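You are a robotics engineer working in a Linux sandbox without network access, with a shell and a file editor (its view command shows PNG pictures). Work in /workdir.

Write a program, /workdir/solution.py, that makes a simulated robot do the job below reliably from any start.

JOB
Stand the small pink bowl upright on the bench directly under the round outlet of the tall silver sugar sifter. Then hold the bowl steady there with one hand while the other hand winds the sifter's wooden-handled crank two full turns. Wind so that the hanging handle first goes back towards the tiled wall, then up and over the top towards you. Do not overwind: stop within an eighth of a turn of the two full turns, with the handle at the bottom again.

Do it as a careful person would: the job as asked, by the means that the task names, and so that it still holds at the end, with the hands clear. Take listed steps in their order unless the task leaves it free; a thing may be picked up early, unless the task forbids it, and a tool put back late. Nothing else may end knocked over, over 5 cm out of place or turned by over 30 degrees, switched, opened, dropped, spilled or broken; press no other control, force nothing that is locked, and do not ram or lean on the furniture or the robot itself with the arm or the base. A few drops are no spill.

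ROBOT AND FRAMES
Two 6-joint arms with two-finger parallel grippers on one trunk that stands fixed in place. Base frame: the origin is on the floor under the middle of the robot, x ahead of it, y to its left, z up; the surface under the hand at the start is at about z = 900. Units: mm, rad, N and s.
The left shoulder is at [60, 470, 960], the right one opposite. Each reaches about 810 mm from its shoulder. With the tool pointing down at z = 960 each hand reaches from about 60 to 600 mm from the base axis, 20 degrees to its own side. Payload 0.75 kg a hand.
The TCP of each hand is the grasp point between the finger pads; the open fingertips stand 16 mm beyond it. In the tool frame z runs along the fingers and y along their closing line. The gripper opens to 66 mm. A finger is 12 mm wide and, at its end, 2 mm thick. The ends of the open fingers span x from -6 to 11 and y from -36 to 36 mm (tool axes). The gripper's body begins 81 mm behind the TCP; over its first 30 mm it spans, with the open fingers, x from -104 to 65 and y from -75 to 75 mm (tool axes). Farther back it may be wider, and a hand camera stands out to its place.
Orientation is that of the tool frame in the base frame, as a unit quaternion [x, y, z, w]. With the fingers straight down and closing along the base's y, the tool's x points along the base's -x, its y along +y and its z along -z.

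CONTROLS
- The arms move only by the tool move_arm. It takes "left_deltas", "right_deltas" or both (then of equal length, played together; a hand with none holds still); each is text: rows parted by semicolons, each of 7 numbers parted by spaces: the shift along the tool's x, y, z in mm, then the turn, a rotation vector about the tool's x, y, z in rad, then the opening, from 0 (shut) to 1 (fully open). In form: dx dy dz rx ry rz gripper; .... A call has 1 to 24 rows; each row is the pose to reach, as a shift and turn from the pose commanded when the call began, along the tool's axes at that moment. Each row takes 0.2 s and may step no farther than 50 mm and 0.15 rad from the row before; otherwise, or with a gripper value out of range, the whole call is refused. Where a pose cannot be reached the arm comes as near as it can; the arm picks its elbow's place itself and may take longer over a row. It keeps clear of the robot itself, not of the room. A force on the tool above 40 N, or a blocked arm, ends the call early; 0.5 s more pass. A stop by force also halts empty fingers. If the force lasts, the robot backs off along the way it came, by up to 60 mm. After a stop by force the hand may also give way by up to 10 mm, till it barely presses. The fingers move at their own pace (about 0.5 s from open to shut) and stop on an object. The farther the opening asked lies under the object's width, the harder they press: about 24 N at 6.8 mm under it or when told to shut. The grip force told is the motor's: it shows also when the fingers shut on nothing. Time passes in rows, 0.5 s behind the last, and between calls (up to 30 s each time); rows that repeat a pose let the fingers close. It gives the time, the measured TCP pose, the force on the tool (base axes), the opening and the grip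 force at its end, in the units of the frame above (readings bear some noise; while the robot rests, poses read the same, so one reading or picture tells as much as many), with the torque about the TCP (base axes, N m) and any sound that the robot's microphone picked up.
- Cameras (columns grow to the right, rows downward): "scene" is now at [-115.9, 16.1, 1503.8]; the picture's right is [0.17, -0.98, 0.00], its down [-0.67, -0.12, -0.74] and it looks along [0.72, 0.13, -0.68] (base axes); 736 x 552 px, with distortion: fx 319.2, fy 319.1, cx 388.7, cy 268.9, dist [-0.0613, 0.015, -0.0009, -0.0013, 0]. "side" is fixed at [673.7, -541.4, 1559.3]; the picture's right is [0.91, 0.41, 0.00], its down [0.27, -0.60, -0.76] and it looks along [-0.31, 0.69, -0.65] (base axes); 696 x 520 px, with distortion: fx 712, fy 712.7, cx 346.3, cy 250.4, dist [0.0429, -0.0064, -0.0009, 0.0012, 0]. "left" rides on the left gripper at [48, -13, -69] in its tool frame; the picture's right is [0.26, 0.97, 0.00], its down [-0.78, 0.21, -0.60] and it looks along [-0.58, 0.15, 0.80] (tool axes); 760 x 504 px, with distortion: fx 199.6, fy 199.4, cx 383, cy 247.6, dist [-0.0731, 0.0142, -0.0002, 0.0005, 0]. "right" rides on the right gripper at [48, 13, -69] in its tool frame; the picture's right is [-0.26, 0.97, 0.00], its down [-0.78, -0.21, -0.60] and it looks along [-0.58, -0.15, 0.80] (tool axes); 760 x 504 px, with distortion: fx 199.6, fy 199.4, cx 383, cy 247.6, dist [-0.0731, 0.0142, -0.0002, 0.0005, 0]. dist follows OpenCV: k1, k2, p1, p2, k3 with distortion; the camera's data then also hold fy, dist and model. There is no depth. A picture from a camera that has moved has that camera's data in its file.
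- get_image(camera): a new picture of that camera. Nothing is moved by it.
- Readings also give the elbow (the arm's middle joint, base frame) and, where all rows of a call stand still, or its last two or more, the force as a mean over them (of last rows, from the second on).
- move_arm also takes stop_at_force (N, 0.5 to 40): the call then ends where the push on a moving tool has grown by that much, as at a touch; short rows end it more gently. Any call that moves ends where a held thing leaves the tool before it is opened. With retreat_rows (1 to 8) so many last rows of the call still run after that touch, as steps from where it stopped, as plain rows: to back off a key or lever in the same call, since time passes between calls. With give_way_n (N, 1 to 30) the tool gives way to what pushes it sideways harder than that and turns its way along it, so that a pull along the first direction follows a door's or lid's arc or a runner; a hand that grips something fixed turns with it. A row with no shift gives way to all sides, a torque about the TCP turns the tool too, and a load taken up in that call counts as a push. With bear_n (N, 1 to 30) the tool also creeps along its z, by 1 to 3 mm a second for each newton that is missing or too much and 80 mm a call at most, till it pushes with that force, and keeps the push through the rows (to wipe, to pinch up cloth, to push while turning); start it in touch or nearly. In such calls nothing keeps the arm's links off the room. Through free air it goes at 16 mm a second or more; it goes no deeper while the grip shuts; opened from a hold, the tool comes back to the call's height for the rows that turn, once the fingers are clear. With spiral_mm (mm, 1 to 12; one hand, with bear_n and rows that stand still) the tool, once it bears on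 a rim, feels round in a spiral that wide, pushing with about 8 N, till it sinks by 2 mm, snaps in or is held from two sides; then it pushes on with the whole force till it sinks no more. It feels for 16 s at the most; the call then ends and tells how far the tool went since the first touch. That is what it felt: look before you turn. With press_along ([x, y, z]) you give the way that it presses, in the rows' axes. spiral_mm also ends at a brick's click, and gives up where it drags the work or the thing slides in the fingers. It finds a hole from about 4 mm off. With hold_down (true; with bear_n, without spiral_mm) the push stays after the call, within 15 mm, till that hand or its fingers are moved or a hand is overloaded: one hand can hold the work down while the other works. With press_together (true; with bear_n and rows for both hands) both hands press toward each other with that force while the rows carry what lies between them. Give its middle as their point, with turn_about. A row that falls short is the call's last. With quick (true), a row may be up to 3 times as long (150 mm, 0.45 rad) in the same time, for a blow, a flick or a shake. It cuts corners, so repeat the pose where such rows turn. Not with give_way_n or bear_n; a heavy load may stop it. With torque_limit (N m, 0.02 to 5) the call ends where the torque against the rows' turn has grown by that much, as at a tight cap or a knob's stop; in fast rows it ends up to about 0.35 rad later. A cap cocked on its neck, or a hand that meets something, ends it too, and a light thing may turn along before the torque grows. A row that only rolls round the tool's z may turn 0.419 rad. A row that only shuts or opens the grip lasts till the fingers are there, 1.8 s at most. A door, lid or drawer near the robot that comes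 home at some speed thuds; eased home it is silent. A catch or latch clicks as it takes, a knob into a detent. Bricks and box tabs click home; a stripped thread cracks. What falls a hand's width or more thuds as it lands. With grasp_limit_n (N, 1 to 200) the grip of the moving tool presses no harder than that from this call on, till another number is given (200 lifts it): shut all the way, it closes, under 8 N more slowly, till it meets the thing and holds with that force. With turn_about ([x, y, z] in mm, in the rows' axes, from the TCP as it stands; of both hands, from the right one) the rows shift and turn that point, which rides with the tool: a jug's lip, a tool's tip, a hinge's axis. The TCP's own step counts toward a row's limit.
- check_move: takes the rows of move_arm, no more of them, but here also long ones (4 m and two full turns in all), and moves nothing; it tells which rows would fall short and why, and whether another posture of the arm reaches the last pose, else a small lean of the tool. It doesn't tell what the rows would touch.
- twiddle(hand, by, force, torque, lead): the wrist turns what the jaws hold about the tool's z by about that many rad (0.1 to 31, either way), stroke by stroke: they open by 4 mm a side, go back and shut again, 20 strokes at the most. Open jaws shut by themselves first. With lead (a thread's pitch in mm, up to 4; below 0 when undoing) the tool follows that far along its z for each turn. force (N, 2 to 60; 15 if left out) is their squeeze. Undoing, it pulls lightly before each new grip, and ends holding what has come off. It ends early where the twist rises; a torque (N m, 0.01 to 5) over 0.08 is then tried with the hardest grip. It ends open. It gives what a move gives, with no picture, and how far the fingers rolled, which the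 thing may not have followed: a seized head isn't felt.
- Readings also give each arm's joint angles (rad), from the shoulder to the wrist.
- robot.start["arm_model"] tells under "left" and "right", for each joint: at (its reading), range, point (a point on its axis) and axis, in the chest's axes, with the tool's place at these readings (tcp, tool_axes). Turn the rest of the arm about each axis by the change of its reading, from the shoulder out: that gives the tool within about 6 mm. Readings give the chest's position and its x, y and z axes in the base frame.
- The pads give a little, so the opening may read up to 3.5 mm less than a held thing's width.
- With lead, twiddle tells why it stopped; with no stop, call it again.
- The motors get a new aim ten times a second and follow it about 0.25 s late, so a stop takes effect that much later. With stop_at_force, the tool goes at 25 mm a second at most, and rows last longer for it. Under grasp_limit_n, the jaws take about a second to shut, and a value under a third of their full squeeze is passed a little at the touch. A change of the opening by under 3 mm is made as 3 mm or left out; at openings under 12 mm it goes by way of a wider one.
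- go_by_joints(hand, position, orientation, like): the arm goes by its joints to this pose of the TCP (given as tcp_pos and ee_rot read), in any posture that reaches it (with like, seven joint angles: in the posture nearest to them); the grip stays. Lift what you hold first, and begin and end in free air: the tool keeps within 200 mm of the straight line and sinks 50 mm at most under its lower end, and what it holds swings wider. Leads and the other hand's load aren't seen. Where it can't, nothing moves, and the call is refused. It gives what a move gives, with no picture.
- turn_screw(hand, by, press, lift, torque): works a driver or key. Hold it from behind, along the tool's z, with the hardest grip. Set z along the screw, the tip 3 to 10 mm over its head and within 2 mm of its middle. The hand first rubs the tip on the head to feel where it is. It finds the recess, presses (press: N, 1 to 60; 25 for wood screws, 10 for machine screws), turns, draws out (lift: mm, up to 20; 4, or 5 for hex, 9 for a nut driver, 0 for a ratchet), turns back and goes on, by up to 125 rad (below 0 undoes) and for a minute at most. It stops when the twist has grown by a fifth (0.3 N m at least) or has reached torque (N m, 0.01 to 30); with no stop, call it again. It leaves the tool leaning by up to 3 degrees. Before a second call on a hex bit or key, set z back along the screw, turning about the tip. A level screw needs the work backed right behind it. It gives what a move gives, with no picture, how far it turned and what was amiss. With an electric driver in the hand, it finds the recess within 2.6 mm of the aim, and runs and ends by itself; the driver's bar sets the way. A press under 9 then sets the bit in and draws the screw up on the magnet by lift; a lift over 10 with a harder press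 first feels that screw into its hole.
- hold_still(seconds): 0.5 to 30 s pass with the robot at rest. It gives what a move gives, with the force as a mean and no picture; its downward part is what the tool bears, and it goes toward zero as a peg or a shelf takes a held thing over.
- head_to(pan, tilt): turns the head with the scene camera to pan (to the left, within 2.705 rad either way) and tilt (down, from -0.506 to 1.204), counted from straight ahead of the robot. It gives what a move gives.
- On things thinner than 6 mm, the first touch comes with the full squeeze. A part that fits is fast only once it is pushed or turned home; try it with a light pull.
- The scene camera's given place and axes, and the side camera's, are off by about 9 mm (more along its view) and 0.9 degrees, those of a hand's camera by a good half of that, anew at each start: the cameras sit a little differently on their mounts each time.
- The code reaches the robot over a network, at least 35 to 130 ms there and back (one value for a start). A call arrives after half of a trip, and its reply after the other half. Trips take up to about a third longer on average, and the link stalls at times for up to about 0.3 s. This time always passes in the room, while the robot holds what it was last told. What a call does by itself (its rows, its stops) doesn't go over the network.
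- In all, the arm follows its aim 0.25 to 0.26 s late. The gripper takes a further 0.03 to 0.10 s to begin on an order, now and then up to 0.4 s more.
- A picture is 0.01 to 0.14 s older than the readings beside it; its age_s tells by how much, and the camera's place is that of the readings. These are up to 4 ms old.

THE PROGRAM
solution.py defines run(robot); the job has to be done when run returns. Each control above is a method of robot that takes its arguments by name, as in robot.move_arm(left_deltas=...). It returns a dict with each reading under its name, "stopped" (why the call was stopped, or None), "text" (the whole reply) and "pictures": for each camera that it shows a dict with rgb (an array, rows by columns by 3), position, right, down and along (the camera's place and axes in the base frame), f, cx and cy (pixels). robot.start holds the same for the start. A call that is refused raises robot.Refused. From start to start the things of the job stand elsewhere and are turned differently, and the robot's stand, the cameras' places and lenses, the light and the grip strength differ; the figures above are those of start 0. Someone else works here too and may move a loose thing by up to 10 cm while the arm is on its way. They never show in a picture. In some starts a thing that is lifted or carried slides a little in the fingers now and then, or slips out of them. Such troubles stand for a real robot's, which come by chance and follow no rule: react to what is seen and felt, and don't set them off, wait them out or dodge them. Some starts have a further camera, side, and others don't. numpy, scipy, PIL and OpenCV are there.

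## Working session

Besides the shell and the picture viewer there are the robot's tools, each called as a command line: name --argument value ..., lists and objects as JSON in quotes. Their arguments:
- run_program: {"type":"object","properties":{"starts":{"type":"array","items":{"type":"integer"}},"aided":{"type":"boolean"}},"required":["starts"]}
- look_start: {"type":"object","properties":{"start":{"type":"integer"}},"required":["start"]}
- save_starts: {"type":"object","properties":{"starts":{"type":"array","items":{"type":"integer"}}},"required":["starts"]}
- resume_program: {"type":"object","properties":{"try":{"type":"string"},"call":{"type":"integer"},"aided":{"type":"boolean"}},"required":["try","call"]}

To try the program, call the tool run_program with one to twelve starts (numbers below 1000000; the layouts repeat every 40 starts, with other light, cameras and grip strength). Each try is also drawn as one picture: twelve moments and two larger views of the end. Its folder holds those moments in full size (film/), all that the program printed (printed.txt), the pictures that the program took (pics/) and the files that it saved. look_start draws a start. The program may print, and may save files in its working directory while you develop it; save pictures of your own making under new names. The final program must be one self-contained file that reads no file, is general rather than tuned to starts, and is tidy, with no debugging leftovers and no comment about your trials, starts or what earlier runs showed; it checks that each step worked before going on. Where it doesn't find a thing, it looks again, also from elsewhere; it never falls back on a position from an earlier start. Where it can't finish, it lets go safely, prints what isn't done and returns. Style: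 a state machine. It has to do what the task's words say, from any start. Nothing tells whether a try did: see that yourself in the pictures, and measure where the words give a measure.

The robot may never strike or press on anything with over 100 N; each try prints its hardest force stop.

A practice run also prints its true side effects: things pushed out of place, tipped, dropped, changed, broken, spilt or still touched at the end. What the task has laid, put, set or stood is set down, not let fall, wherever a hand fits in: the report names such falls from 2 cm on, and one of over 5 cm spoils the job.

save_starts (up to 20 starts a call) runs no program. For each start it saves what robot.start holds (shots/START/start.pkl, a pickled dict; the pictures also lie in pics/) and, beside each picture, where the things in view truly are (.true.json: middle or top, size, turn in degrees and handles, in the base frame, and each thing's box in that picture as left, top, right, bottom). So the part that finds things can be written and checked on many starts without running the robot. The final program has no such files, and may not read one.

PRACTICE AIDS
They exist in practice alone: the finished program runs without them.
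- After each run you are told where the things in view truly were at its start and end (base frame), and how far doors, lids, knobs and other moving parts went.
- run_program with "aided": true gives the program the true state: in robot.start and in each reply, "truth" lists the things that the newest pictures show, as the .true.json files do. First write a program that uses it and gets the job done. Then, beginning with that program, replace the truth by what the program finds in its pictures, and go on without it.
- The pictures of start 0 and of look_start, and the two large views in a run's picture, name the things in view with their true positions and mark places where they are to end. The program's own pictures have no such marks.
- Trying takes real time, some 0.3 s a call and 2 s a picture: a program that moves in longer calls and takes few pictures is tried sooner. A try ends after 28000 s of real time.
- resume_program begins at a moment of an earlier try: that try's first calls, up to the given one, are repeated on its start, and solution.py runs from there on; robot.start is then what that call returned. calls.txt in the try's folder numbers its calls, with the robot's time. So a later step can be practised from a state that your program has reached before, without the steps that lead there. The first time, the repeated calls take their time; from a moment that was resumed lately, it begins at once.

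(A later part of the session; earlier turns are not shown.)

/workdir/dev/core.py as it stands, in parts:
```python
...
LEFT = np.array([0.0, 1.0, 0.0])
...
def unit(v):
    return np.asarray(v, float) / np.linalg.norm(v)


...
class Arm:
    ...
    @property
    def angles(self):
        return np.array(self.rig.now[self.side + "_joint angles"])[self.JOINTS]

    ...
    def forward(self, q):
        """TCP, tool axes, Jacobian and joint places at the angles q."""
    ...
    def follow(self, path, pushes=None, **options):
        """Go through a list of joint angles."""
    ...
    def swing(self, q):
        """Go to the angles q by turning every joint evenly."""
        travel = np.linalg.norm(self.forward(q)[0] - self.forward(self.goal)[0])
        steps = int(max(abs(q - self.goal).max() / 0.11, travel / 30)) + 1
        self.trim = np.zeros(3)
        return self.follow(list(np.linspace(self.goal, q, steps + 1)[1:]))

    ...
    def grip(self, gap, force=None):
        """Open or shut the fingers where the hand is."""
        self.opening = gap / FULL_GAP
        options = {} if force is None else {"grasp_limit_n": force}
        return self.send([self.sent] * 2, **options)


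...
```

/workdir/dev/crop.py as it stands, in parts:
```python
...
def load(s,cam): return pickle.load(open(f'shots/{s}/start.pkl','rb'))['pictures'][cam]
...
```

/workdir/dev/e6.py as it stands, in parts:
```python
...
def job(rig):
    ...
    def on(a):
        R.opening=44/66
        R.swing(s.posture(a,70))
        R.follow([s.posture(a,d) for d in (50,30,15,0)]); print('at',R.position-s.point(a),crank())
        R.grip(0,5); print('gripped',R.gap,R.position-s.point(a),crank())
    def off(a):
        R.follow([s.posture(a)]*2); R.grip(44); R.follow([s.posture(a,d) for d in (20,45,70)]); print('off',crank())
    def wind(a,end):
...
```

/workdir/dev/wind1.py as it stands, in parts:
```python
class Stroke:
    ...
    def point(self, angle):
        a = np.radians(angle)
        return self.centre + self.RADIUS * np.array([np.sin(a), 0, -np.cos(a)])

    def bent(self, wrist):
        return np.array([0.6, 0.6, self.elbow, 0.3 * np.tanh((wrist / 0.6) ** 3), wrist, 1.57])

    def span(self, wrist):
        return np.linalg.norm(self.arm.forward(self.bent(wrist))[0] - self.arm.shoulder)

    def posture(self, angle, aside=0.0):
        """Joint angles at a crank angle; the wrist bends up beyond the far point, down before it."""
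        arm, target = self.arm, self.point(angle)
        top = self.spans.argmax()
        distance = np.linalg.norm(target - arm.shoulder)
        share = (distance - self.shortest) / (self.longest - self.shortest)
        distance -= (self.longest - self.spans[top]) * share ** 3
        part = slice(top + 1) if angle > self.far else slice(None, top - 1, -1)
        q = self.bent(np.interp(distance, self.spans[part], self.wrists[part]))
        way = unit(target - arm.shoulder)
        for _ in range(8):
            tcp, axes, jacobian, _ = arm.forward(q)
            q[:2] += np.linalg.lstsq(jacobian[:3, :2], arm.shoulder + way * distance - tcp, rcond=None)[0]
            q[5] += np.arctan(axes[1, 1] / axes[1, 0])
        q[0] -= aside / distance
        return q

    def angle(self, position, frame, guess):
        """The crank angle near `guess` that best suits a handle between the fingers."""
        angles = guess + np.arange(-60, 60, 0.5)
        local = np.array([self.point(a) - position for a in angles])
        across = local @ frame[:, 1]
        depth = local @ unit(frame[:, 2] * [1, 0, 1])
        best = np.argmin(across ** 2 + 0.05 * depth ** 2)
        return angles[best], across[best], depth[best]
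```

resume_program --try "008_start5" --call 37 --aided true

```text
start 5: the program ran to its end; ended at 122 s after 80 calls; force stops 0; side effects: pink bowl is still touched; picture: runs/014_start5/film.png
truly, at the start (base frame, mm): small bowl middle [491.0, 74.0, 928.0], turned -132.0 degrees; sugar sifter stand top [590.0, 20.0, 900.0], turned 180.0 degrees; sugar sifter crank middle [590.0, -65.0, 1033.0], turned to 0.0 degrees (shut 0.0, open 360.0); plum pastry middle [369.0, 210.0, 915.0]; egg wash bowl middle [390.0, -200.0, 920.0], turned 180.0 degrees; chilled pie in its tin middle [512.0, -200.0, 915.0], turned 180.0 degrees; poppy seed mill crank middle [590.0, 345.0, 1033.0], turned to 0.0 degrees (shut 0.0, open 360.0)
truly, at the end (base frame, mm): small bowl middle [597.0, 17.0, 935.0], turned -114.0 degrees; sugar sifter stand top [590.0, 20.0, 900.0], turned 180.0 degrees; sugar sifter crank middle [640.0, -65.0, 1056.0], turned to 408.3 degrees (shut 0.0, open 360.0); glazing brush middle [685.0, -210.0, 906.0], turned -90.0 degrees; chilled pie in its tin middle [512.0, -200.0, 915.0], turned 180.0 degrees; dough ball middle [710.0, -380.0, 919.0]; egg wash bowl middle [390.0, -200.0, 920.0], turned 180.0 degrees; plum pastry middle [369.0, 210.0, 915.0]; poppy seed mill crank middle [590.0, 345.0, 1033.0], turned to 0.0 degrees (shut 0.0, open 360.0); dough ball middle [710.0, -500.0, 920.0]; small steel bowl middle [590.0, 430.0, 930.0], turned 180.0 degrees; rolling pin middle [530.0, -500.0, 928.0], turned -90.0 degrees; baking tray middle [740.0, -500.0, 908.0], turned -90.0 degrees
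truly, parts that move: sugar sifter crank turns from 0 (shut) to 360 (open) degrees: 0 at the start, -0.3 to 408.3 on the way, 408.3 at the end; poppy seed mill crank turns from 0 (shut) to 360 (open) degrees: 0 at the start, 0 to 0 on the way, 0 at the end; nozzle drawer slides from 0 (shut) to 370 (open) mm: 0 at the start, 0 to 0 on the way, 0 at the end
17.  -6.  26.  -4.  -4.]
to 180 got 175 across -0.1 depth -21.9 dy -35.4 true 170.8 f [ -5. -23.   5.] 0.0 dq [-52. -21. -10.  26. -14.  -2.]
to 200 got 193 across -0.6 depth -21.0 dy -35.3 true 188.4 f [  2. -19.   7.] 0.0 dq [-50. -27. -11.  29. -21.  -5.]
off 170.0
at [-1.6  0.   7.5] 170.0
gripped 0.8 [-2.   0.3  7.9] 170.0
to -137 got -134 across 0.3 depth -0.0 dy 3.0 true 170.0 f [11.  9. -1.] 0.8 dq [ 7.  3. -3. -4. 11. -5.]
to -107 got -102 across 0.3 depth 6.1 dy 4.5 true 170.0 f [-4. -5. -1.] 0.8 dq [11.  2.  1.  3. 10. -4.]
to -77 got -69 across 4.8 depth 4.5 dy 2.1 true 170.0 f [-13.  -9.  -5.] 0.8 dq [ 5. 12.  1.  0. 12. -3.]
to -47 got -35 across -1.0 depth 13.7 dy -6.5 true 170.0 f [-18. -11.  -6.] 0.8 dq [-13.   4.  -8. -16.  -7.  12.]
to -17 got -8 across -0.4 depth 12.7 dy -5.5 true 170.0 f [-18. -11.  -4.] 0.8 dq [-11.  -3. -13.  -9.  -4.   7.]
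to 13 got 26 across -0.3 depth 16.7 dy -2.6 true 170.0 f [-2. -3.  5.] 0.8 dq [ -8. -13. -17.   6. -10.  -5.]
to 43 got 56 across 0.0 depth 10.2 dy -2.8 true 170.0 f [-8. -4.  3.] 0.8 dq [ -6. -14. -17.  -4.  -6.  10.]
to 73 got 87 across -0.2 depth 3.7 dy -0.5 true 170.0 f [-11.  -7.   1.] 0.8 dq [ -1. -16. -17.   4.  -3.   4.]
to 103 got 120 across -0.4 depth -5.4 dy -0.2 true 170.0 f [-4. -2.  4.] 0.8 dq [  4. -20. -17.   9.  -7.  -5.]
to 133 got 144 across -0.1 depth -9.5 dy 1.7 true 170.0 f [-11.  -6.   1.] 0.4 dq [  6. -11. -17.  -0.  -2.   8.]
to 163 got 166 across -0.4 depth -4.8 dy 0.2 true 191.7 f [-0. -3.  2.] 0.0 dq [  1.   1. -13.  -4.  -3.   1.]
to 193 got 190 across 0.2 depth 4.3 dy -2.3 true 222.1 f [13.  3.  1.] 0.0 dq [-7.  6. -1. -7.  2. -6.]
to 200 got 195 across 0.5 depth 8.2 dy -2.9 true 229.5 f [-6. -8. -1.] 0.0 dq [-10.   8.   1.  -4.   3.  -7.]
off 233.6
at [-0.6 -0.4  5.3] 233.6
gripped 0.0 [-1.8  1.3  5.7] 233.6
to -135 got -134 across -0.2 depth 1.8 dy 1.6 true 243.5 f [ 8.  4. -1.] 0.0 dq [  7.   0.  -4. -10.   8.   4.]
to -105 got -104 across -0.1 depth 2.0 dy 1.5 true 271.5 f [ 0. -2.  2.] 0.0 dq [ 4. -0. -4. -2.  4. -6.]
to -75 got -70 across 4.3 depth 4.0 dy 3.0 true 306.1 f [-16.  -9.  -5.] 0.0 dq [ 6. 11. -6.  0. 16. -4.]
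to -45 got -38 across -1.1 depth 12.8 dy -0.6 true 333.1 f [-16.  -8.  -2.] 0.0 dq [ -1.  -2.  -6. -11.  -8.  12.]
to -15 got -8 across -0.7 depth 13.3 dy -2.3 true 361.1 f [-21. -10.  -4.] 0.0 dq [ -5.  -7. -11.  -4.  -1.  10.]
to 0 got 9 across -0.6 depth 13.2 dy -2.7 true 377.2 f [-3. -2.  4.] 0.0 dq [ -7.  -7. -13.  -0.  -6.   4.]
off 408.3
```

```bash
cd /workdir; head -20 runs/014_start5/printed.txt; ls runs/014_start5/pics | head -20; cat dev/tile.py
```

```text
at [ 20.7 -30.8   1.6] -0.3
gripped 0.0 [ 19.1 -29.5  -8.9] 6.7
to 30 got 38 across 0.4 depth -13.1 dy -30.9 true 34.5 f [-10. -17.  -5.] 0.0 dq [-53.   4.  -3.   0.   4. -23.]
to 60 got 66 across -0.2 depth -14.9 dy -31.3 true 62.6 f [-2. -8. -2.] 0.0 dq [-49.  -3.  -3. -37.   1.  25.]
to 90 got 97 across 0.0 depth -18.4 dy -33.8 true 91.9 f [-16. -20.  -2.] 0.0 dq [-51. -13.  -3.  19.  -2. -13.]
to 120 got 123 across 0.2 depth -21.5 dy -34.3 true 117.6 f [-11. -19.  -2.] 0.0 dq [-50. -12.  -3.  27.  -6.  -8.]
to 150 got 148 across -0.1 depth -22.6 dy -34.9 true 143.7 f [-16. -24.   1.] 0.0 dq [-50. -17.  -6.  26.  -4.  -4.]
to 180 got 175 across -0.1 depth -21.9 dy -35.4 true 170.8 f [ -5. -23.   5.] 0.0 dq [-52. -21. -10.  26. -14.  -2.]
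to 200 got 193 across -0.6 depth -21.0 dy -35.3 true 188.4 f [  2. -19.   7.] 0.0 dq [-50. -27. -11.  29. -21.  -5.]
off 170.0
at [-1.6  0.   7.5] 170.0
gripped 0.8 [-2.   0.3  7.9] 170.0
to -137 got -134 across 0.3 depth -0.0 dy 3.0 true 170.0 f [11.  9. -1.] 0.8 dq [ 7.  3. -3. -4. 11. -5.]
to -107 got -102 across 0.3 depth 6.1 dy 4.5 true 170.0 f [-4. -5. -1.] 0.8 dq [11.  2.  1.  3. 10. -4.]
to -77 got -69 across 4.8 depth 4.5 dy 2.1 true 170.0 f [-13.  -9.  -5.] 0.8 dq [ 5. 12.  1.  0. 12. -3.]
to -47 got -35 across -1.0 depth 13.7 dy -6.5 true 170.0 f [-18. -11.  -6.] 0.8 dq [-13.   4.  -8. -16.  -7.  12.]
to -17 got -8 across -0.4 depth 12.7 dy -5.5 true 170.0 f [-18. -11.  -4.] 0.8 dq [-11.  -3. -13.  -9.  -4.   7.]
to 13 got 26 across -0.3 depth 16.7 dy -2.6 true 170.0 f [-2. -3.  5.] 0.8 dq [ -8. -13. -17.   6. -10.  -5.]
to 43 got 56 across 0.0 depth 10.2 dy -2.8 true 170.0 f [-8. -4.  3.] 0.8 dq [ -6. -14. -17.  -4.  -6.  10.]
to 73 got 87 across -0.2 depth 3.7 dy -0.5 true 170.0 f [-11.  -7.   1.] 0.8 dq [ -1. -16. -17.   4.  -3.   4.]
046_right.json
046_right.png
049_right.json
049_right.png
052_right.json
052_right.png
054_right.json
054_right.png
056_right.json
056_right.png
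058_right.json
058_right.png
061_right.json
061_right.png
063_right.json
063_right.png
065_right.json
065_right.png
068_right.json
068_right.png
import sys, cv2, numpy as np, os
out=sys.argv[1]; n=int(sys.argv[2]); w=int(sys.argv[3]); ims=[]
for f in sys.argv[4:]:
    im=cv2.imread(f); h=int(w*0.72); s=min(w/im.shape[1],h/im.shape[0])
    im=cv2.resize(im,None,fx=s,fy=s,interpolation=cv2.INTER_AREA if s<1 else cv2.INTER_CUBIC); o=np.zeros((h,w,3),np.uint8); o[:im.shape[0],:im.shape[1]]=im[:h,:w]
    cv2.putText(o,f.replace('runs/','')[-44:],(5,16),0,0.5,(0,255,0),1); ims.append(o)
while len(ims)%n: ims.append(ims[0]*0)
cv2.imwrite(out,np.vstack([np.hstack(ims[i:i+n]) for i in range(0,len(ims),n)]))
```

```bash
cd /workdir; P=runs/014_start5/pics; ls $P | grep png | tr '\n' ' '; python dev/tile.py /tmp/a.png 3 600 $P/046_right.png $P/049_right.png $P/052_right.png $P/056_right.png $P/063_right.png $P/068_right.png; sed -n 36,50p runs/014_start5/calls.txt | cut -c1-150
```

```text
046_right.png 049_right.png 052_right.png 054_right.png 056_right.png 058_right.png 061_right.png 063_right.png 065_right.png 068_right.png 072_right.png 076_right.png 079_right.png 081_right.png 083_right.png 086_right.png 088_right.png 090_right.png 092_right.png 095_right.png 097_right.png 099_right.png 101_right.png 104_right.png 106_right.png 108_right.png 114_right.png 118_right.png 120_right.png 123_right.png 125_right.png 127_right.png 129_right.png 132_right.png 134_right.png 138_right.png 139_side.png 36 35.8 s get_image
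37 36.0 s get_image
38 39.1 s move_arm
39 40.6 s move_arm
40 40.7 s get_image
41 44.9 s move_arm
42 45.0 s get_image
43 46.5 s move_arm
44 46.6 s get_image
45 48.2 s move_arm
46 48.3 s get_image
47 49.9 s move_arm
48 50.0 s get_image
49 51.5 s move_arm
50 51.6 s get_image
```

View /tmp/a.png

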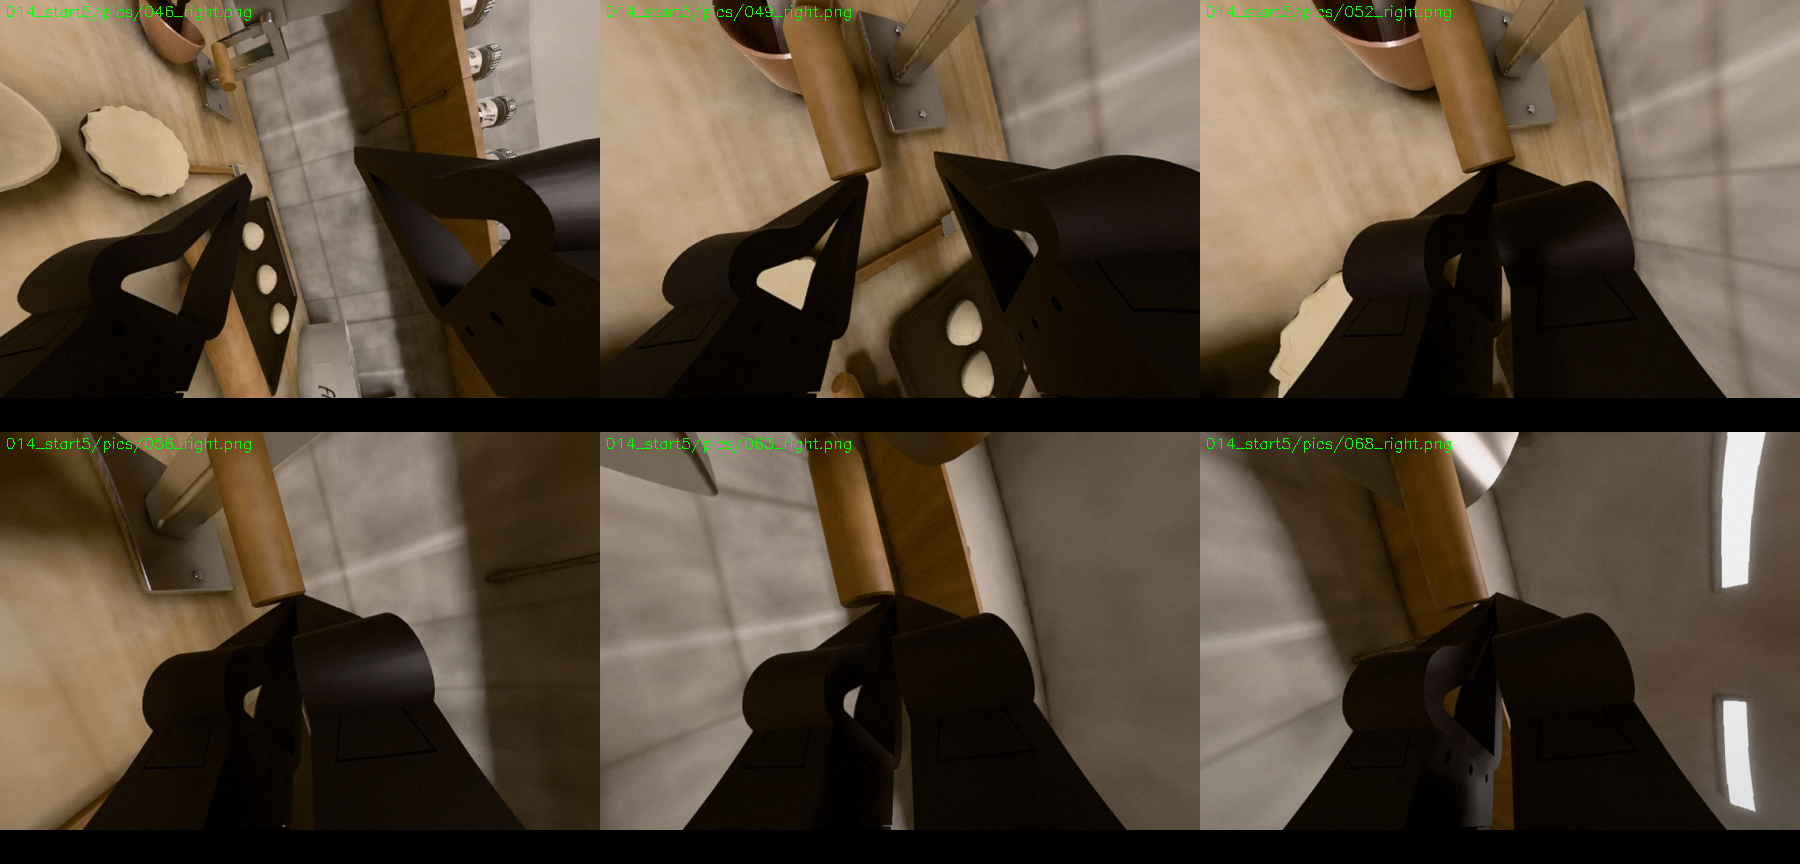

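```bash
cd /workdir; python - <<'EOF'
s=open('dev/wind1.py').read()
a=s.index('    def posture'); b=s.index('    def angle')
s=s[:a]+'''    def posture(self, angle, aside=0.0):
        """Joint angles at a crank angle; the wrist bends up beyond the far point, down before it."""
        target, top = self.point(angle) - aside * LEFT, self.spans.argmax()
        distance = np.linalg.norm(target - self.arm.shoulder)
        share = max(0.0, distance - self.shortest) / (self.longest - self.shortest)
        distance -= (self.longest - self.spans[top]) * share ** 3
        part = slice(top + 1) if angle > self.far else slice(None, top - 1, -1)
        return self.pointed(np.interp(distance, self.spans[part], self.wrists[part]), target)

    def pointed(self, wrist, target):
        """With this wrist bend, the TCP on the line from the shoulder to the target."""
        arm, q = self.arm, self.bent(wrist)
        target = arm.shoulder + unit(target - arm.shoulder) * self.span(wrist)
        for _ in range(8):
            tcp, axes, jacobian, _ = arm.forward(q)
            q[:2] += np.linalg.lstsq(jacobian[:3, :2], target - tcp, rcond=None)[0]
            q[5] += np.arctan(axes[1, 1] / axes[1, 0])
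        return q

    def flip(self, angle, aside):
        """Postures from wrist up to wrist down, in a plane beside the handle's end."""
        target = self.point(angle) - aside * LEFT - self.arm.shoulder
        path = []
        for wrist in np.linspace(self.posture(angle, aside)[4], self.posture(angle - 360, aside)[4], 22)[1:]:
            stretch = np.sqrt((self.span(wrist) ** 2 - target[1] ** 2) / (target[0] ** 2 + target[2] ** 2))
            path.append(self.pointed(wrist, self.arm.shoulder + target * [stretch, 1, stretch]))
        return path

'''+s[b:]
open('dev/wind1.py','w').write(s)
s=open('dev/e6.py').read()
s=s.replace('''        R.opening=44/66
        R.swing(s.posture(a,70))
''','''        R.opening=50/66
        if a==0: R.swing(s.posture(a,70))
        else: R.follow(s.flip(a+360,70))
''').replace("R.grip(44)","R.grip(50)")
open('dev/e6.py','w').write(s)
EOF
cat dev/core.py dev/spy.py dev/wind1.py dev/e6.py > solution.py
```

```text
(no output)
```

resume_program --try "008_start5" --call 37 --aided true

```text
start 5: the program ran to its end; ended at 110 s after 67 calls; force stops 0; side effects: pink bowl is still touched; sifter crank is still touched; picture: runs/015_start5/film.png
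truly, at the start (base frame, mm): small bowl middle [491.0, 74.0, 928.0], turned -132.0 degrees; sugar sifter stand top [590.0, 20.0, 900.0], turned 180.0 degrees; sugar sifter crank middle [590.0, -65.0, 1033.0], turned to 0.0 degrees (shut 0.0, open 360.0); plum pastry middle [369.0, 210.0, 915.0]; egg wash bowl middle [390.0, -200.0, 920.0], turned 180.0 degrees; chilled pie in its tin middle [512.0, -200.0, 915.0], turned 180.0 degrees; poppy seed mill crank middle [590.0, 345.0, 1033.0], turned to 0.0 degrees (shut 0.0, open 360.0)
truly, at the end (base frame, mm): small bowl middle [598.0, 17.0, 935.0], turned -114.0 degrees; sugar sifter stand top [590.0, 20.0, 900.0], turned 180.0 degrees; sugar sifter crank middle [526.0, -65.0, 1082.0], turned to 645.7 degrees (shut 0.0, open 360.0); chilled pie in its tin middle [512.0, -200.0, 915.0], turned 180.0 degrees; egg wash bowl middle [390.0, -200.0, 920.0], turned 180.0 degrees; glazing brush middle [685.0, -210.0, 906.0], turned -90.0 degrees; plum pastry middle [369.0, 210.0, 915.0]; poppy seed mill crank middle [590.0, 345.0, 1033.0], turned to 0.0 degrees (shut 0.0, open 360.0); dough ball middle [710.0, -380.0, 919.0]; small steel bowl middle [590.0, 430.0, 930.0], turned 180.0 degrees; rolling pin middle [530.0, -500.0, 928.0], turned -90.0 degrees
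truly, parts that move: sugar sifter crank turns from 0 (shut) to 360 (open) degrees: 0 at the start, 0 to 645.7 on the way, 645.7 at the end; poppy seed mill crank turns from 0 (shut) to 360 (open) degrees: 0 at the start, 0 to 0 on the way, 0 at the end; nozzle drawer slides from 0 (shut) to 370 (open) mm: 0 at the start, 0 to 0 on the way, 0 at the end
2.  -5.  -8. -86.  -1.  86.]
to 90 got 100 across -0.2 depth -2.2 dy -4.0 true 99.1 f [-6. -4.  2.] 23.8 dq [ -5. -13. -10.   5.   0.   1.]
to 120 got 128 across -0.3 depth -6.5 dy -3.5 true 127.7 f [-8. -5.  1.] 23.2 dq [ -4.  -7. -10.  -1. -16.  -1.]
to 150 got 155 across 0.0 depth -8.7 dy -3.8 true 156.3 f [-10. -10.   2.] 22.2 dq [ -5.  -6. -10.  -4.  -6.   7.]
to 180 got 184 across -0.2 depth -9.7 dy -3.0 true 186.3 f [ 8. -1.  4.] 20.9 dq [-3. -9. -8. -2. -5. -6.]
to 200 got 202 across -0.5 depth -9.0 dy -3.2 true 206.7 f [ 1. -4.  4.] 20.7 dq [-3. -6. -8. -2. -9. -5.]
off 208.1
at [-1.3 -0.4  7.4] 208.1
gripped 23.9 [-0.4  1.8  1.7] 203.2
to -128 got -127 across -0.2 depth 4.3 dy 1.5 true 235.4 f [-2. -1.  1.] 23.7 dq [ 5. -6.  1.  2.  4. -6.]
to -98 got -96 across 0.5 depth 3.6 dy 1.8 true 267.2 f [-1. -4.  0.] 24.3 dq [ 5. -2.  1. -2.  3. -5.]
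to -68 got -68 across -1.3 depth -0.8 dy 0.8 true 298.2 f [-11.  -7.   1.] 24.3 dq [-0.  4. -4. -3. -6.  1.]
to -38 got -34 across -0.3 depth 3.8 dy 0.4 true 324.3 f [-15.  -6.  -0.] 23.7 dq [ 1.  4. -8. -9. -3.  8.]
to -8 got -5 across 0.2 depth -0.6 dy -0.1 true 353.1 f [-4.  0. -1.] 22.4 dq [ -2.  11. -11.  -7.  -5.   0.]
to 22 got 22 across -0.0 depth -2.5 dy -0.7 true 381.3 f [-3. -2. -2.] 21.7 dq [ -2.   8.  -8.   2.   5. -11.]
to 52 got 52 across -0.1 depth -4.1 dy -2.5 true 410.5 f [-5. -2. -4.] 21.9 dq [-5.  6. -6. -9.  7.  9.]
to 82 got 84 across -0.3 depth -4.6 dy -6.0 true 443.8 f [-11.  -8.  -4.] 22.7 dq [-12.   2.  -6. -15.  -5.  12.]
to 112 got 120 across -0.2 depth -7.4 dy -7.3 true 480.2 f [-3. -4.  0.] 22.6 dq [ -9. -11.  -6.   9.  -5.  -6.]
to 142 got 147 across 0.0 depth -10.0 dy -6.9 true 507.8 f [-12. -10.   0.] 21.3 dq [-10.  -6. -11.   6.  -8.   1.]
to 172 got 176 across -0.5 depth -10.7 dy -5.4 true 538.5 f [-11. -11.   4.] 20.8 dq [ -8.  -6. -11.  -2. -10.  -2.]
to 200 got 202 across -0.4 depth -10.6 dy -5.2 true 566.6 f [10.  1.  5.] 20.5 dq [ -7.  -9.  -6.  -2. -11.  -0.]
off 568.4
at [ 1.1 -1.   3. ] 568.4
gripped 21.9 [ 2.9  1.5 -1.2] 563.7
to -128 got -126 across 0.1 depth -6.1 dy 1.6 true 595.8 f [10.  5.  8.] 21.0 dq [ -1.  13.   1.   7.  -5. -15.]
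to -98 got -95 across -0.3 depth -1.9 dy 0.0 true 626.1 f [-3. -6.  1.] 22.5 dq [-1.  7.  3. -3.  1. -3.]
   STOP call 103 stopped in row 4 (right hand): the held thing left the tool; the commanded pose is now the measured one
to -68 got -62 across -1.7 depth 2.4 dy -2.2 true 645.7 f [11.  8.  9.] 18.4 dq [-5.  7.  3. -3. -8. -4.]
```

```bash
cd /workdir; head -5 runs/015_start5/printed.txt; P=runs/015_start5/pics; ls $P | grep png | tr '\n' ' '; F=($(ls $P/*.png)); python dev/tile.py /tmp/a.png 5 380 ${F[@]:1}
```

```text
at [1.8 0.1 6.9] 0.0
gripped 23.9 [1.8 1.5 3.3] 1.3
to 30 got 32 across 0.1 depth 0.2 dy 0.3 true 30.1 f [-2. -1. -3.] 23.6 dq [ -2.   4. -10.   9.   3. -16.]
to 60 got 66 across 0.2 depth 2.1 dy -1.8 true 64.4 f [-6. -4.  0.] 24.0 dq [ -2.  -5.  -8. -86.  -1.  86.]
to 90 got 100 across -0.2 depth -2.2 dy -4.0 true 99.1 f [-6. -4.  2.] 23.8 dq [ -5. -13. -10.   5.   0.   1.]
046_right.png 050_right.png 052_right.png 054_right.png 057_right.png 059_right.png 061_right.png 064_right.png 066_right.png 068_right.png 073_right.png 077_right.png 079_right.png 082_right.png 084_right.png 086_right.png 088_right.png 091_right.png 093_right.png 095_right.png 097_right.png 100_right.png 102_right.png 104_right.png 107_right.png 111_right.png 115_right.png 117_right.png 120_right.png 122_right.png 124_right.png 
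```

View /tmp/a.png

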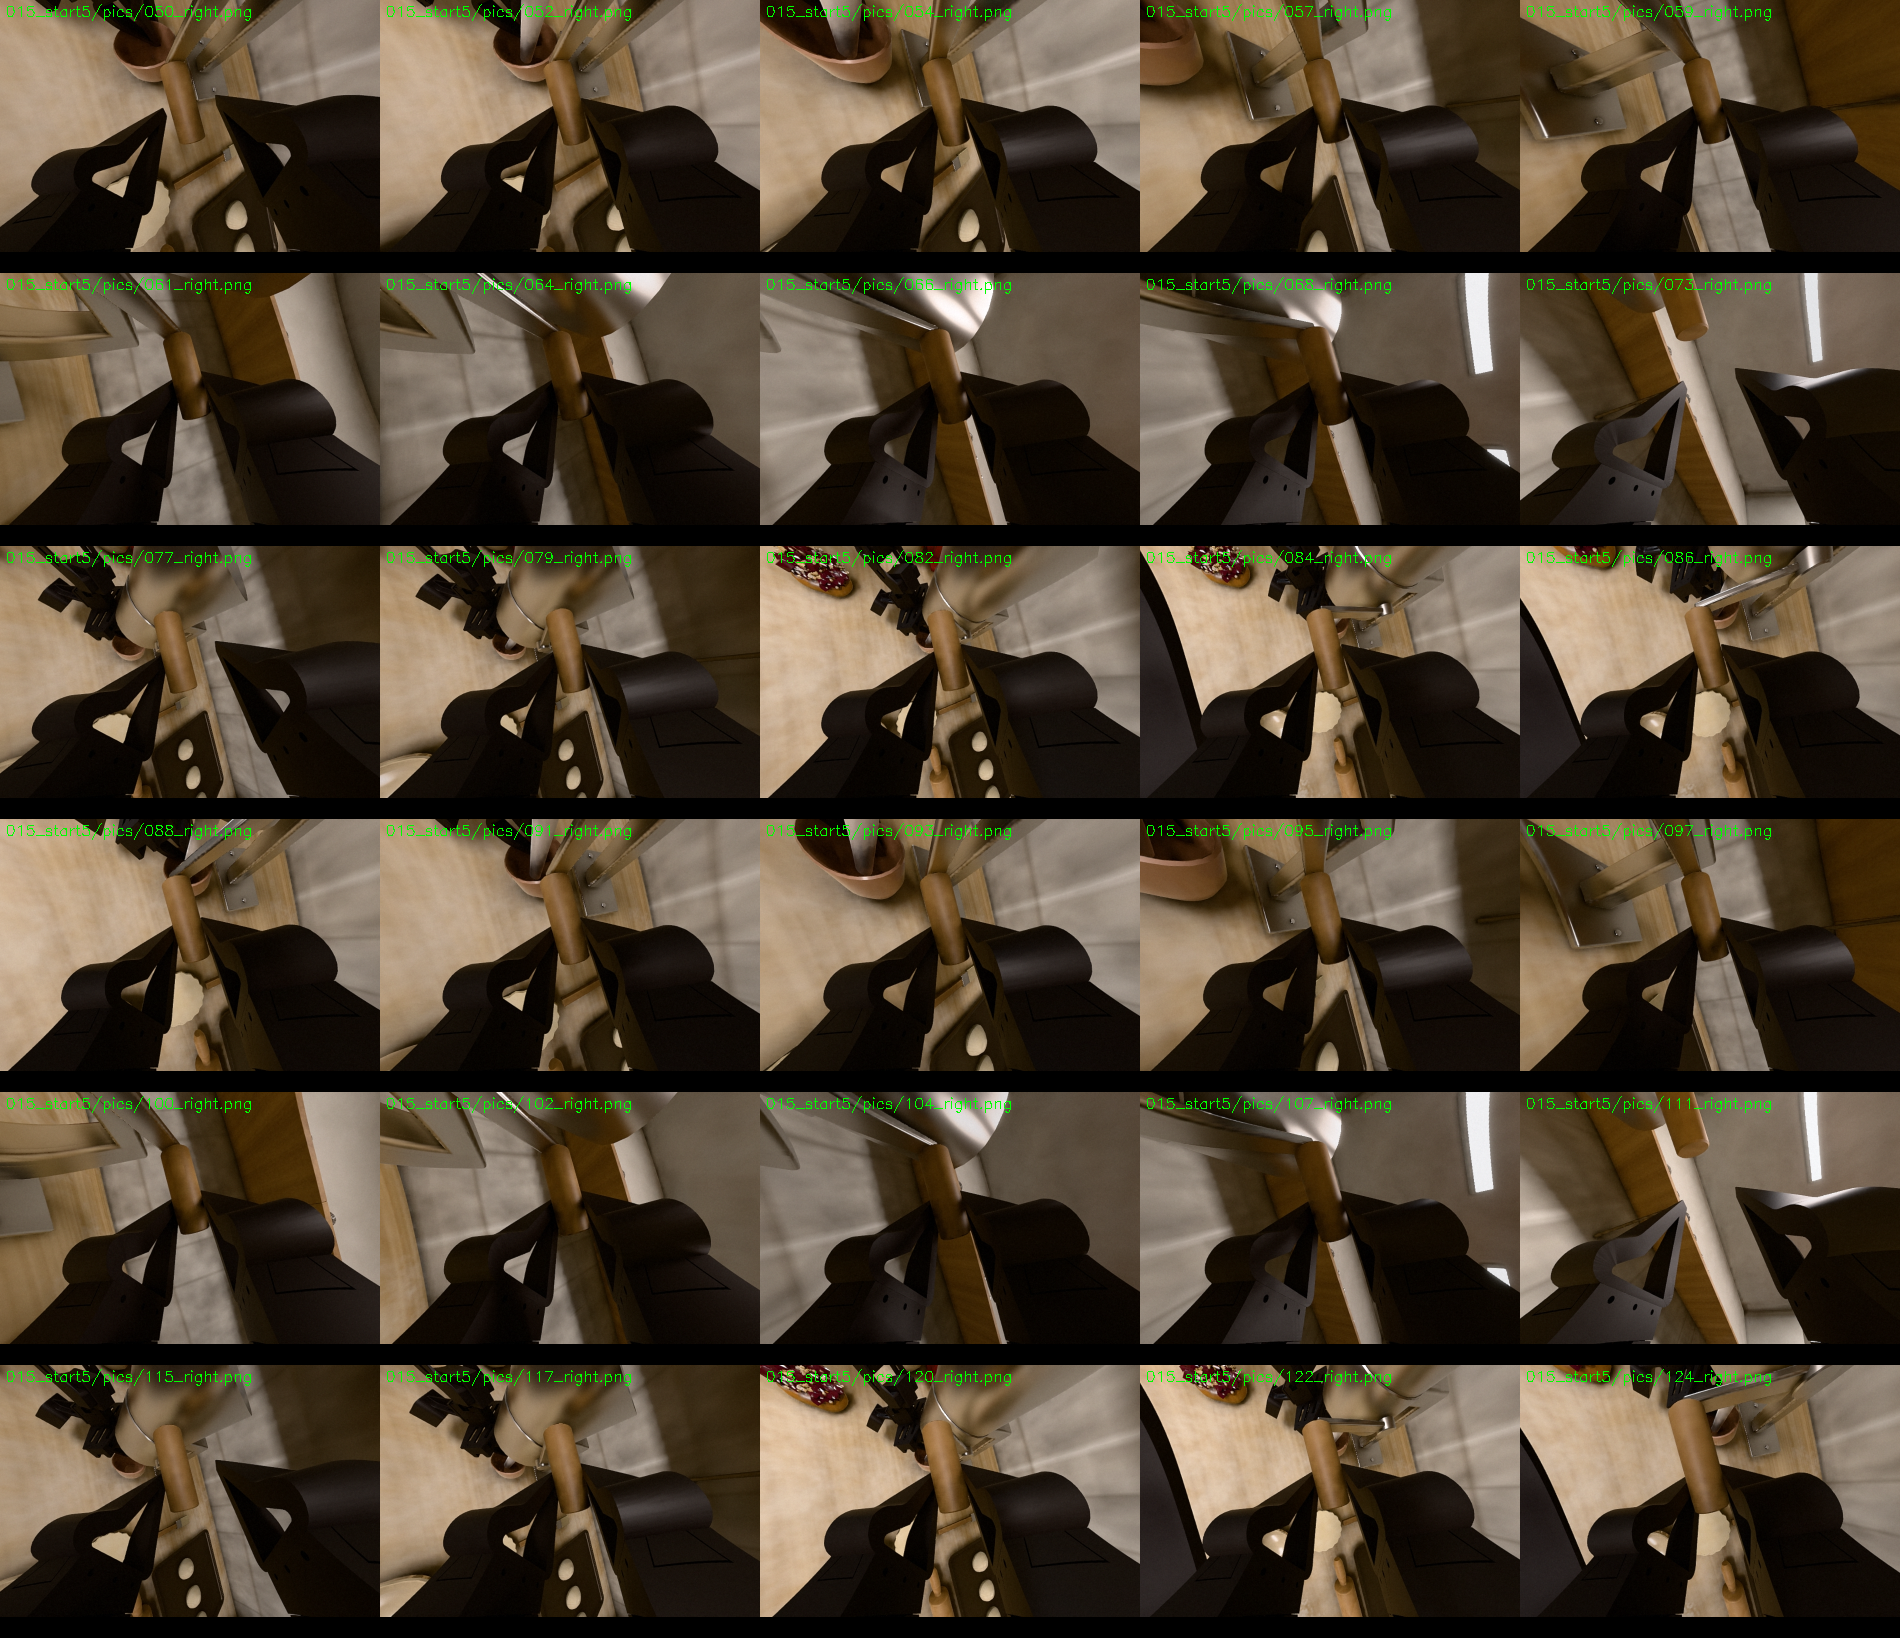

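```bash
cd /workdir; P=runs/008_start5/pics; ls $P | grep png | head -30 | tr '\n' ' '; F=($(ls $P/*left.png)); echo ${F[@]}; python dev/tile.py /tmp/a.png 3 640 ${F[1]} ${F[2]} ${F[3]} ${F[4]} ${F[7]} ${F[9]} $(ls $P/*right.png | sed -n '3,5p')
```

```text
000_left.png 000_right.png 000_scene.png 000_side.png 009_scene.png 010_left.png 011_right.png 013_left.png 014_scene.png 016_left.png 022_left.png 023_side.png 025_left.png 026_side.png 028_left.png 032_left.png 033_side.png 035_left.png 036_side.png 038_left.png 039_side.png 040_scene.png 041_right.png 043_right.png 045_right.png 048_right.png 050_right.png 053_right.png 057_right.png 060_right.png runs/008_start5/pics/000_left.png runs/008_start5/pics/010_left.png runs/008_start5/pics/013_left.png runs/008_start5/pics/016_left.png runs/008_start5/pics/022_left.png runs/008_start5/pics/025_left.png runs/008_start5/pics/028_left.png runs/008_start5/pics/032_left.png runs/008_start5/pics/035_left.png runs/008_start5/pics/038_left.png runs/008_start5/pics/107_left.png runs/008_start5/pics/115_left.png runs/008_start5/pics/118_left.png
```

View /tmp/a.png

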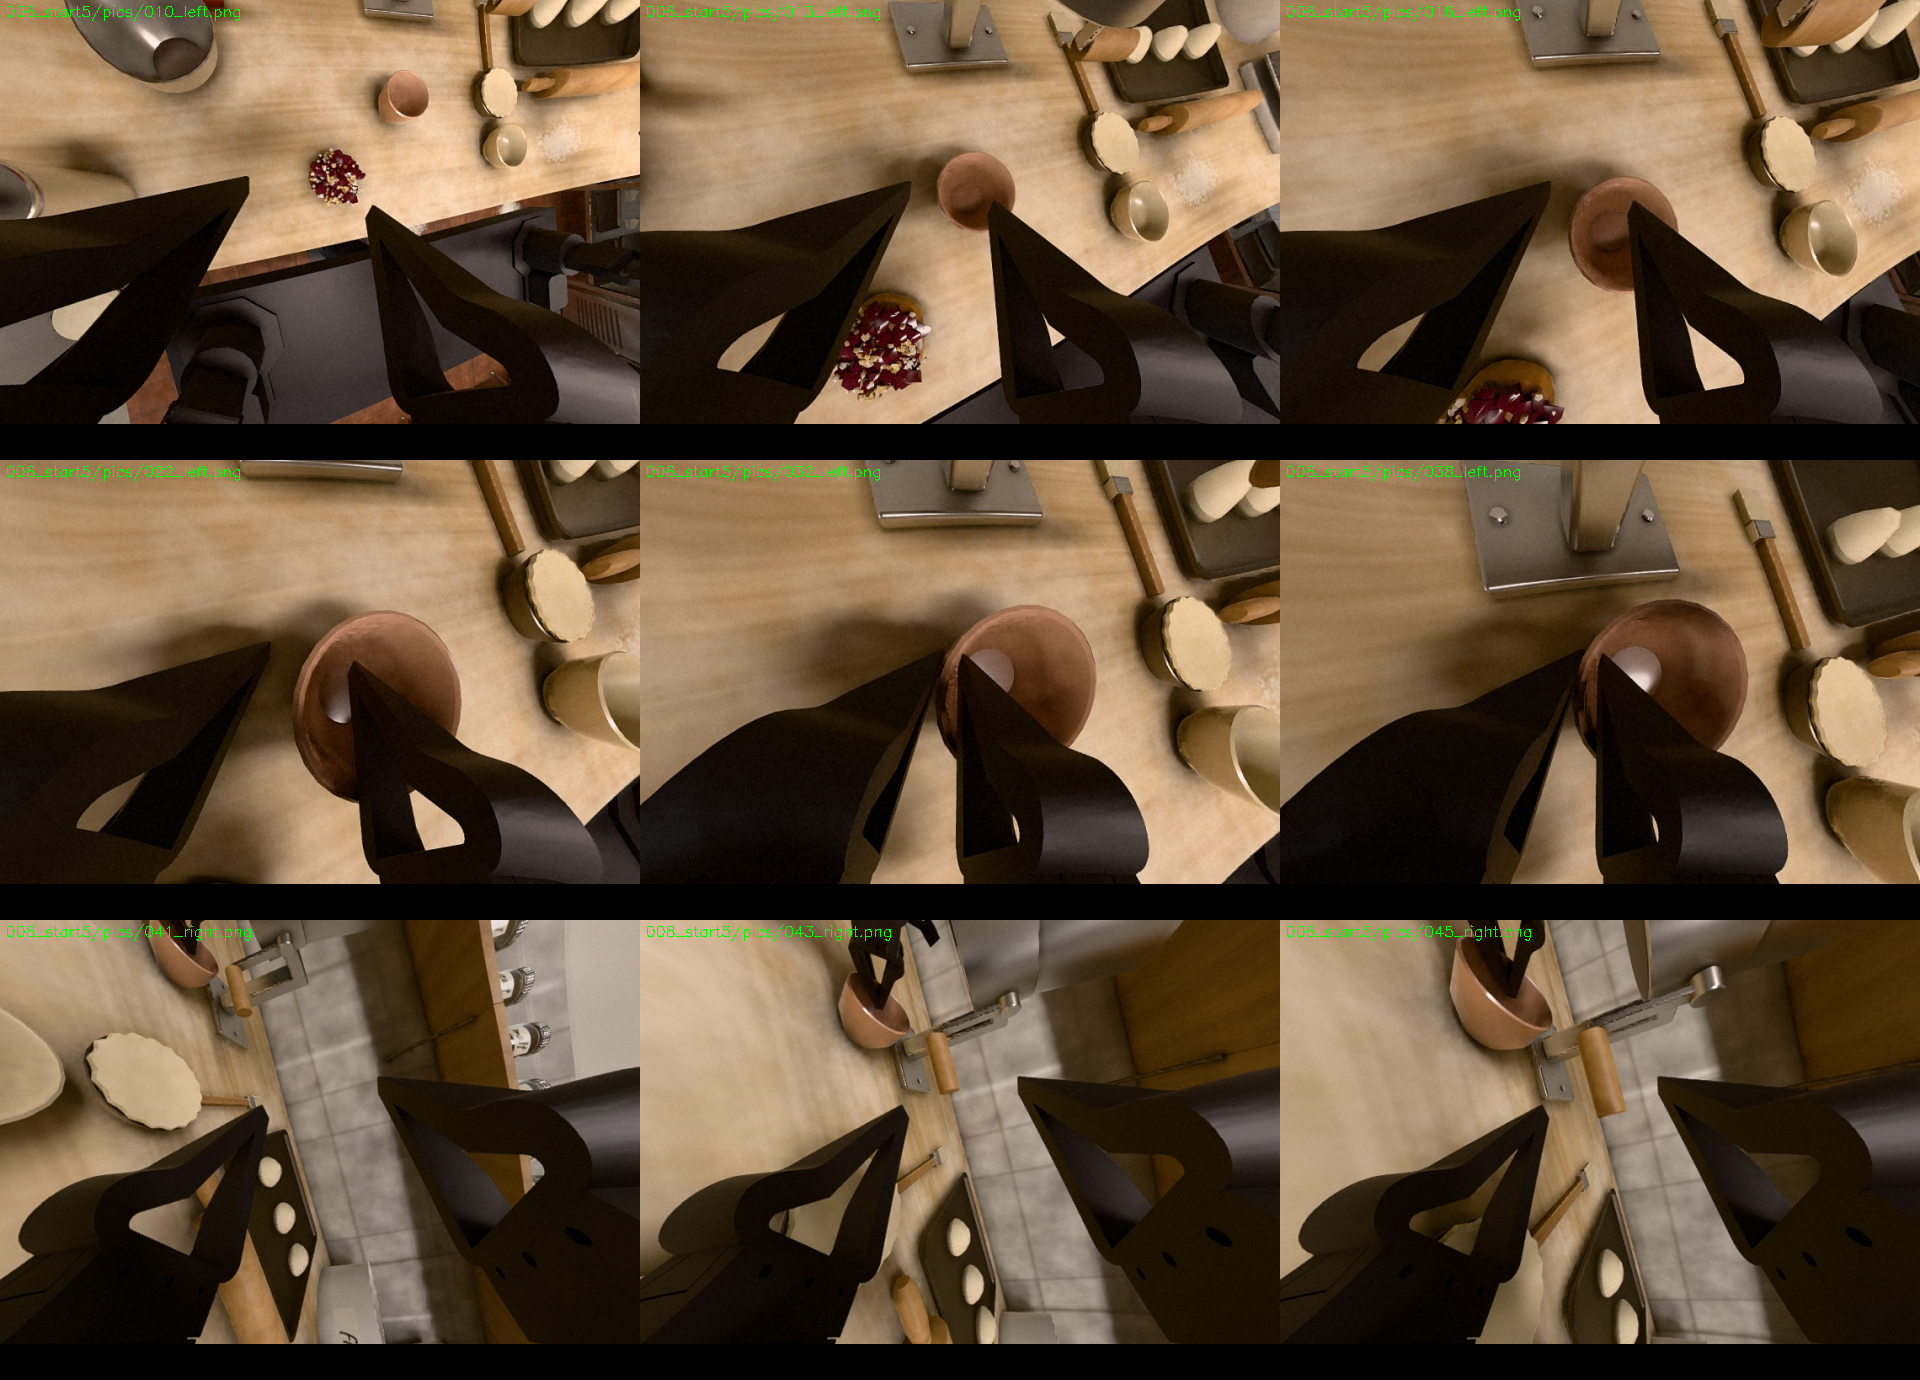

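```bash
cd /workdir; cat dev/crop.py; cat runs/008_start5/pics/013_left.json; python - <<'EOF'
import pickle,numpy as np,cv2
from scipy.spatial.transform import Rotation as Rot
np.set_printoptions(precision=2,suppress=True,linewidth=200)
for side in('left','right'):
    ims=[]
    for s in range(12):
        st=pickle.load(open(f'shots/{s}/start.pkl','rb')); p=st['pictures'][side]
        R=Rot.from_quat(st[side+'_ee_rot']).as_matrix()
        if s<4: print(side,s,R.T@(np.array(p['position'])-st[side+'_tcp_pos']),R.T@p['along'],p['f'],p['cx'],p['cy'],p['dist'],p['rgb'].shape, list(p))
        K=np.array([[p['f'],0,p['cx']],[0,p['fy'],p['cy']],[0,0,1]])
        im=cv2.undistort(p['rgb'],K,np.array(p['dist']),None,np.array([[200,0,380],[0,200,252],[0,0,1.]]))
        ims.append(im[150:400,230:550,::-1])
    cv2.imwrite(f'/tmp/{side}.png',np.vstack([np.hstack(ims[i:i+6]) for i in(0,6)]))
cv2.imwrite('/tmp/a.png',np.vstack([cv2.imread('/tmp/left.png'),cv2.imread('/tmp/right.png')]))
EOF
```

```text
import pickle, sys, cv2, numpy as np, json
def load(s,cam): return pickle.load(open(f'shots/{s}/start.pkl','rb'))['pictures'][cam]
def truth(s):
    import glob
    th={}
    for f in glob.glob(f'shots/{s}/pics/*.true.json'):
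        for t in json.load(open(f))['things']: th[t['name']]=t
    return th
def proj(p,X):
    X=np.atleast_2d(X).astype(float)-p['position']
    x=X@p['right']/(X@p['along']); y=X@p['down']/(X@p['along'])
    k1,k2,p1,p2,k3=p['dist']; r2=x*x+y*y; g=1+k1*r2+k2*r2*r2+k3*r2**3
    return np.c_[p['f']*(x*g+2*p1*x*y+p2*(r2+2*x*x))+p['cx'],p['fy']*(y*g+p1*(r2+2*y*y)+2*p2*x*y)+p['cy']]
if __name__=='__main__':
    ims=[]
    for s in [5,9,19,38,7,28]:
        p=load(s,'side'); c=np.array(truth(s)['sugar sifter stand']['top'])+[20,-20,150]
        u,v=proj(p,c)[0]
        im=cv2.getRectSubPix(p['rgb'][:,:,::-1].copy(),(300,360),(u,v))
        ims.append(cv2.resize(im,None,fx=2.2,fy=2.2,interpolation=cv2.INTER_CUBIC))
    cv2.imwrite('dev/m1.png',np.vstack([np.hstack(ims[:3]),np.hstack(ims[3:])]))
{"position": [470.0, 151.1, 1114.0], "right": [-0.2579, -0.9245, 0.2809], "down": [-0.9661, 0.2421, -0.0904], "along": [0.0156, -0.2947, -0.9554], "f": 199.6, "cx": 383.0, "cy": 247.6, "fy": 199.4, "dist": [-0.0731, 0.0142, -0.0002, 0.0005, 0], "model": "radial", "age_s": 0.109}left 0 [ 48.11 -12.08 -68.26] [-0.58  0.15  0.8 ] 199.6 383.0 247.6 [-0.07  0.01 -0.    0.    0.  ] (504, 760, 3) ['position', 'right', 'down', 'along', 'f', 'cx', 'cy', 'fy', 'dist', 'model', 'age_s', 'rgb']
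left 1 [ 48.15 -12.08 -68.37] [-0.58  0.15  0.8 ] 199.6 383.0 247.6 [-0.07  0.01 -0.    0.    0.  ] (504, 760, 3) ['position', 'right', 'down', 'along', 'f', 'cx', 'cy', 'fy', 'dist', 'model', 'age_s', 'rgb']
left 2 [ 48.19 -12.25 -68.31] [-0.58  0.15  0.8 ] 199.6 383.0 247.6 [-0.07  0.01 -0.    0.    0.  ] (504, 760, 3) ['position', 'right', 'down', 'along', 'f', 'cx', 'cy', 'fy', 'dist', 'model', 'age_s', 'rgb']
left 3 [ 48.43 -12.26 -68.01] [-0.57  0.15  0.8 ] 199.6 383.0 247.6 [-0.07  0.01 -0.    0.    0.  ] (504, 760, 3) ['position', 'right', 'down', 'along', 'f', 'cx', 'cy', 'fy', 'dist', 'model', 'age_s', 'rgb']
right 0 [ 49.57  12.65 -70.66] [-0.58 -0.15  0.8 ] 199.6 383.0 247.6 [-0.07  0.01 -0.    0.    0.  ] (504, 760, 3) ['position', 'right', 'down', 'along', 'f', 'cx', 'cy', 'fy', 'dist', 'model', 'age_s', 'rgb']
right 1 [ 49.48  12.74 -70.51] [-0.58 -0.15  0.8 ] 199.6 383.0 247.6 [-0.07  0.01 -0.    0.    0.  ] (504, 760, 3) ['position', 'right', 'down', 'along', 'f', 'cx', 'cy', 'fy', 'dist', 'model', 'age_s', 'rgb']
right 2 [ 49.26  12.75 -70.37] [-0.58 -0.15  0.8 ] 199.6 383.0 247.6 [-0.07  0.01 -0.    0.    0.  ] (504, 760, 3) ['position', 'right', 'down', 'along', 'f', 'cx', 'cy', 'fy', 'dist', 'model', 'age_s', 'rgb']
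right 3 [ 49.44  12.79 -70.34] [-0.58 -0.15  0.8 ] 199.6 383.0 247.6 [-0.07  0.01 -0.    0.    0.  ] (504, 760, 3) ['position', 'right', 'down', 'along', 'f', 'cx', 'cy', 'fy', 'dist', 'model', 'age_s', 'rgb']
```

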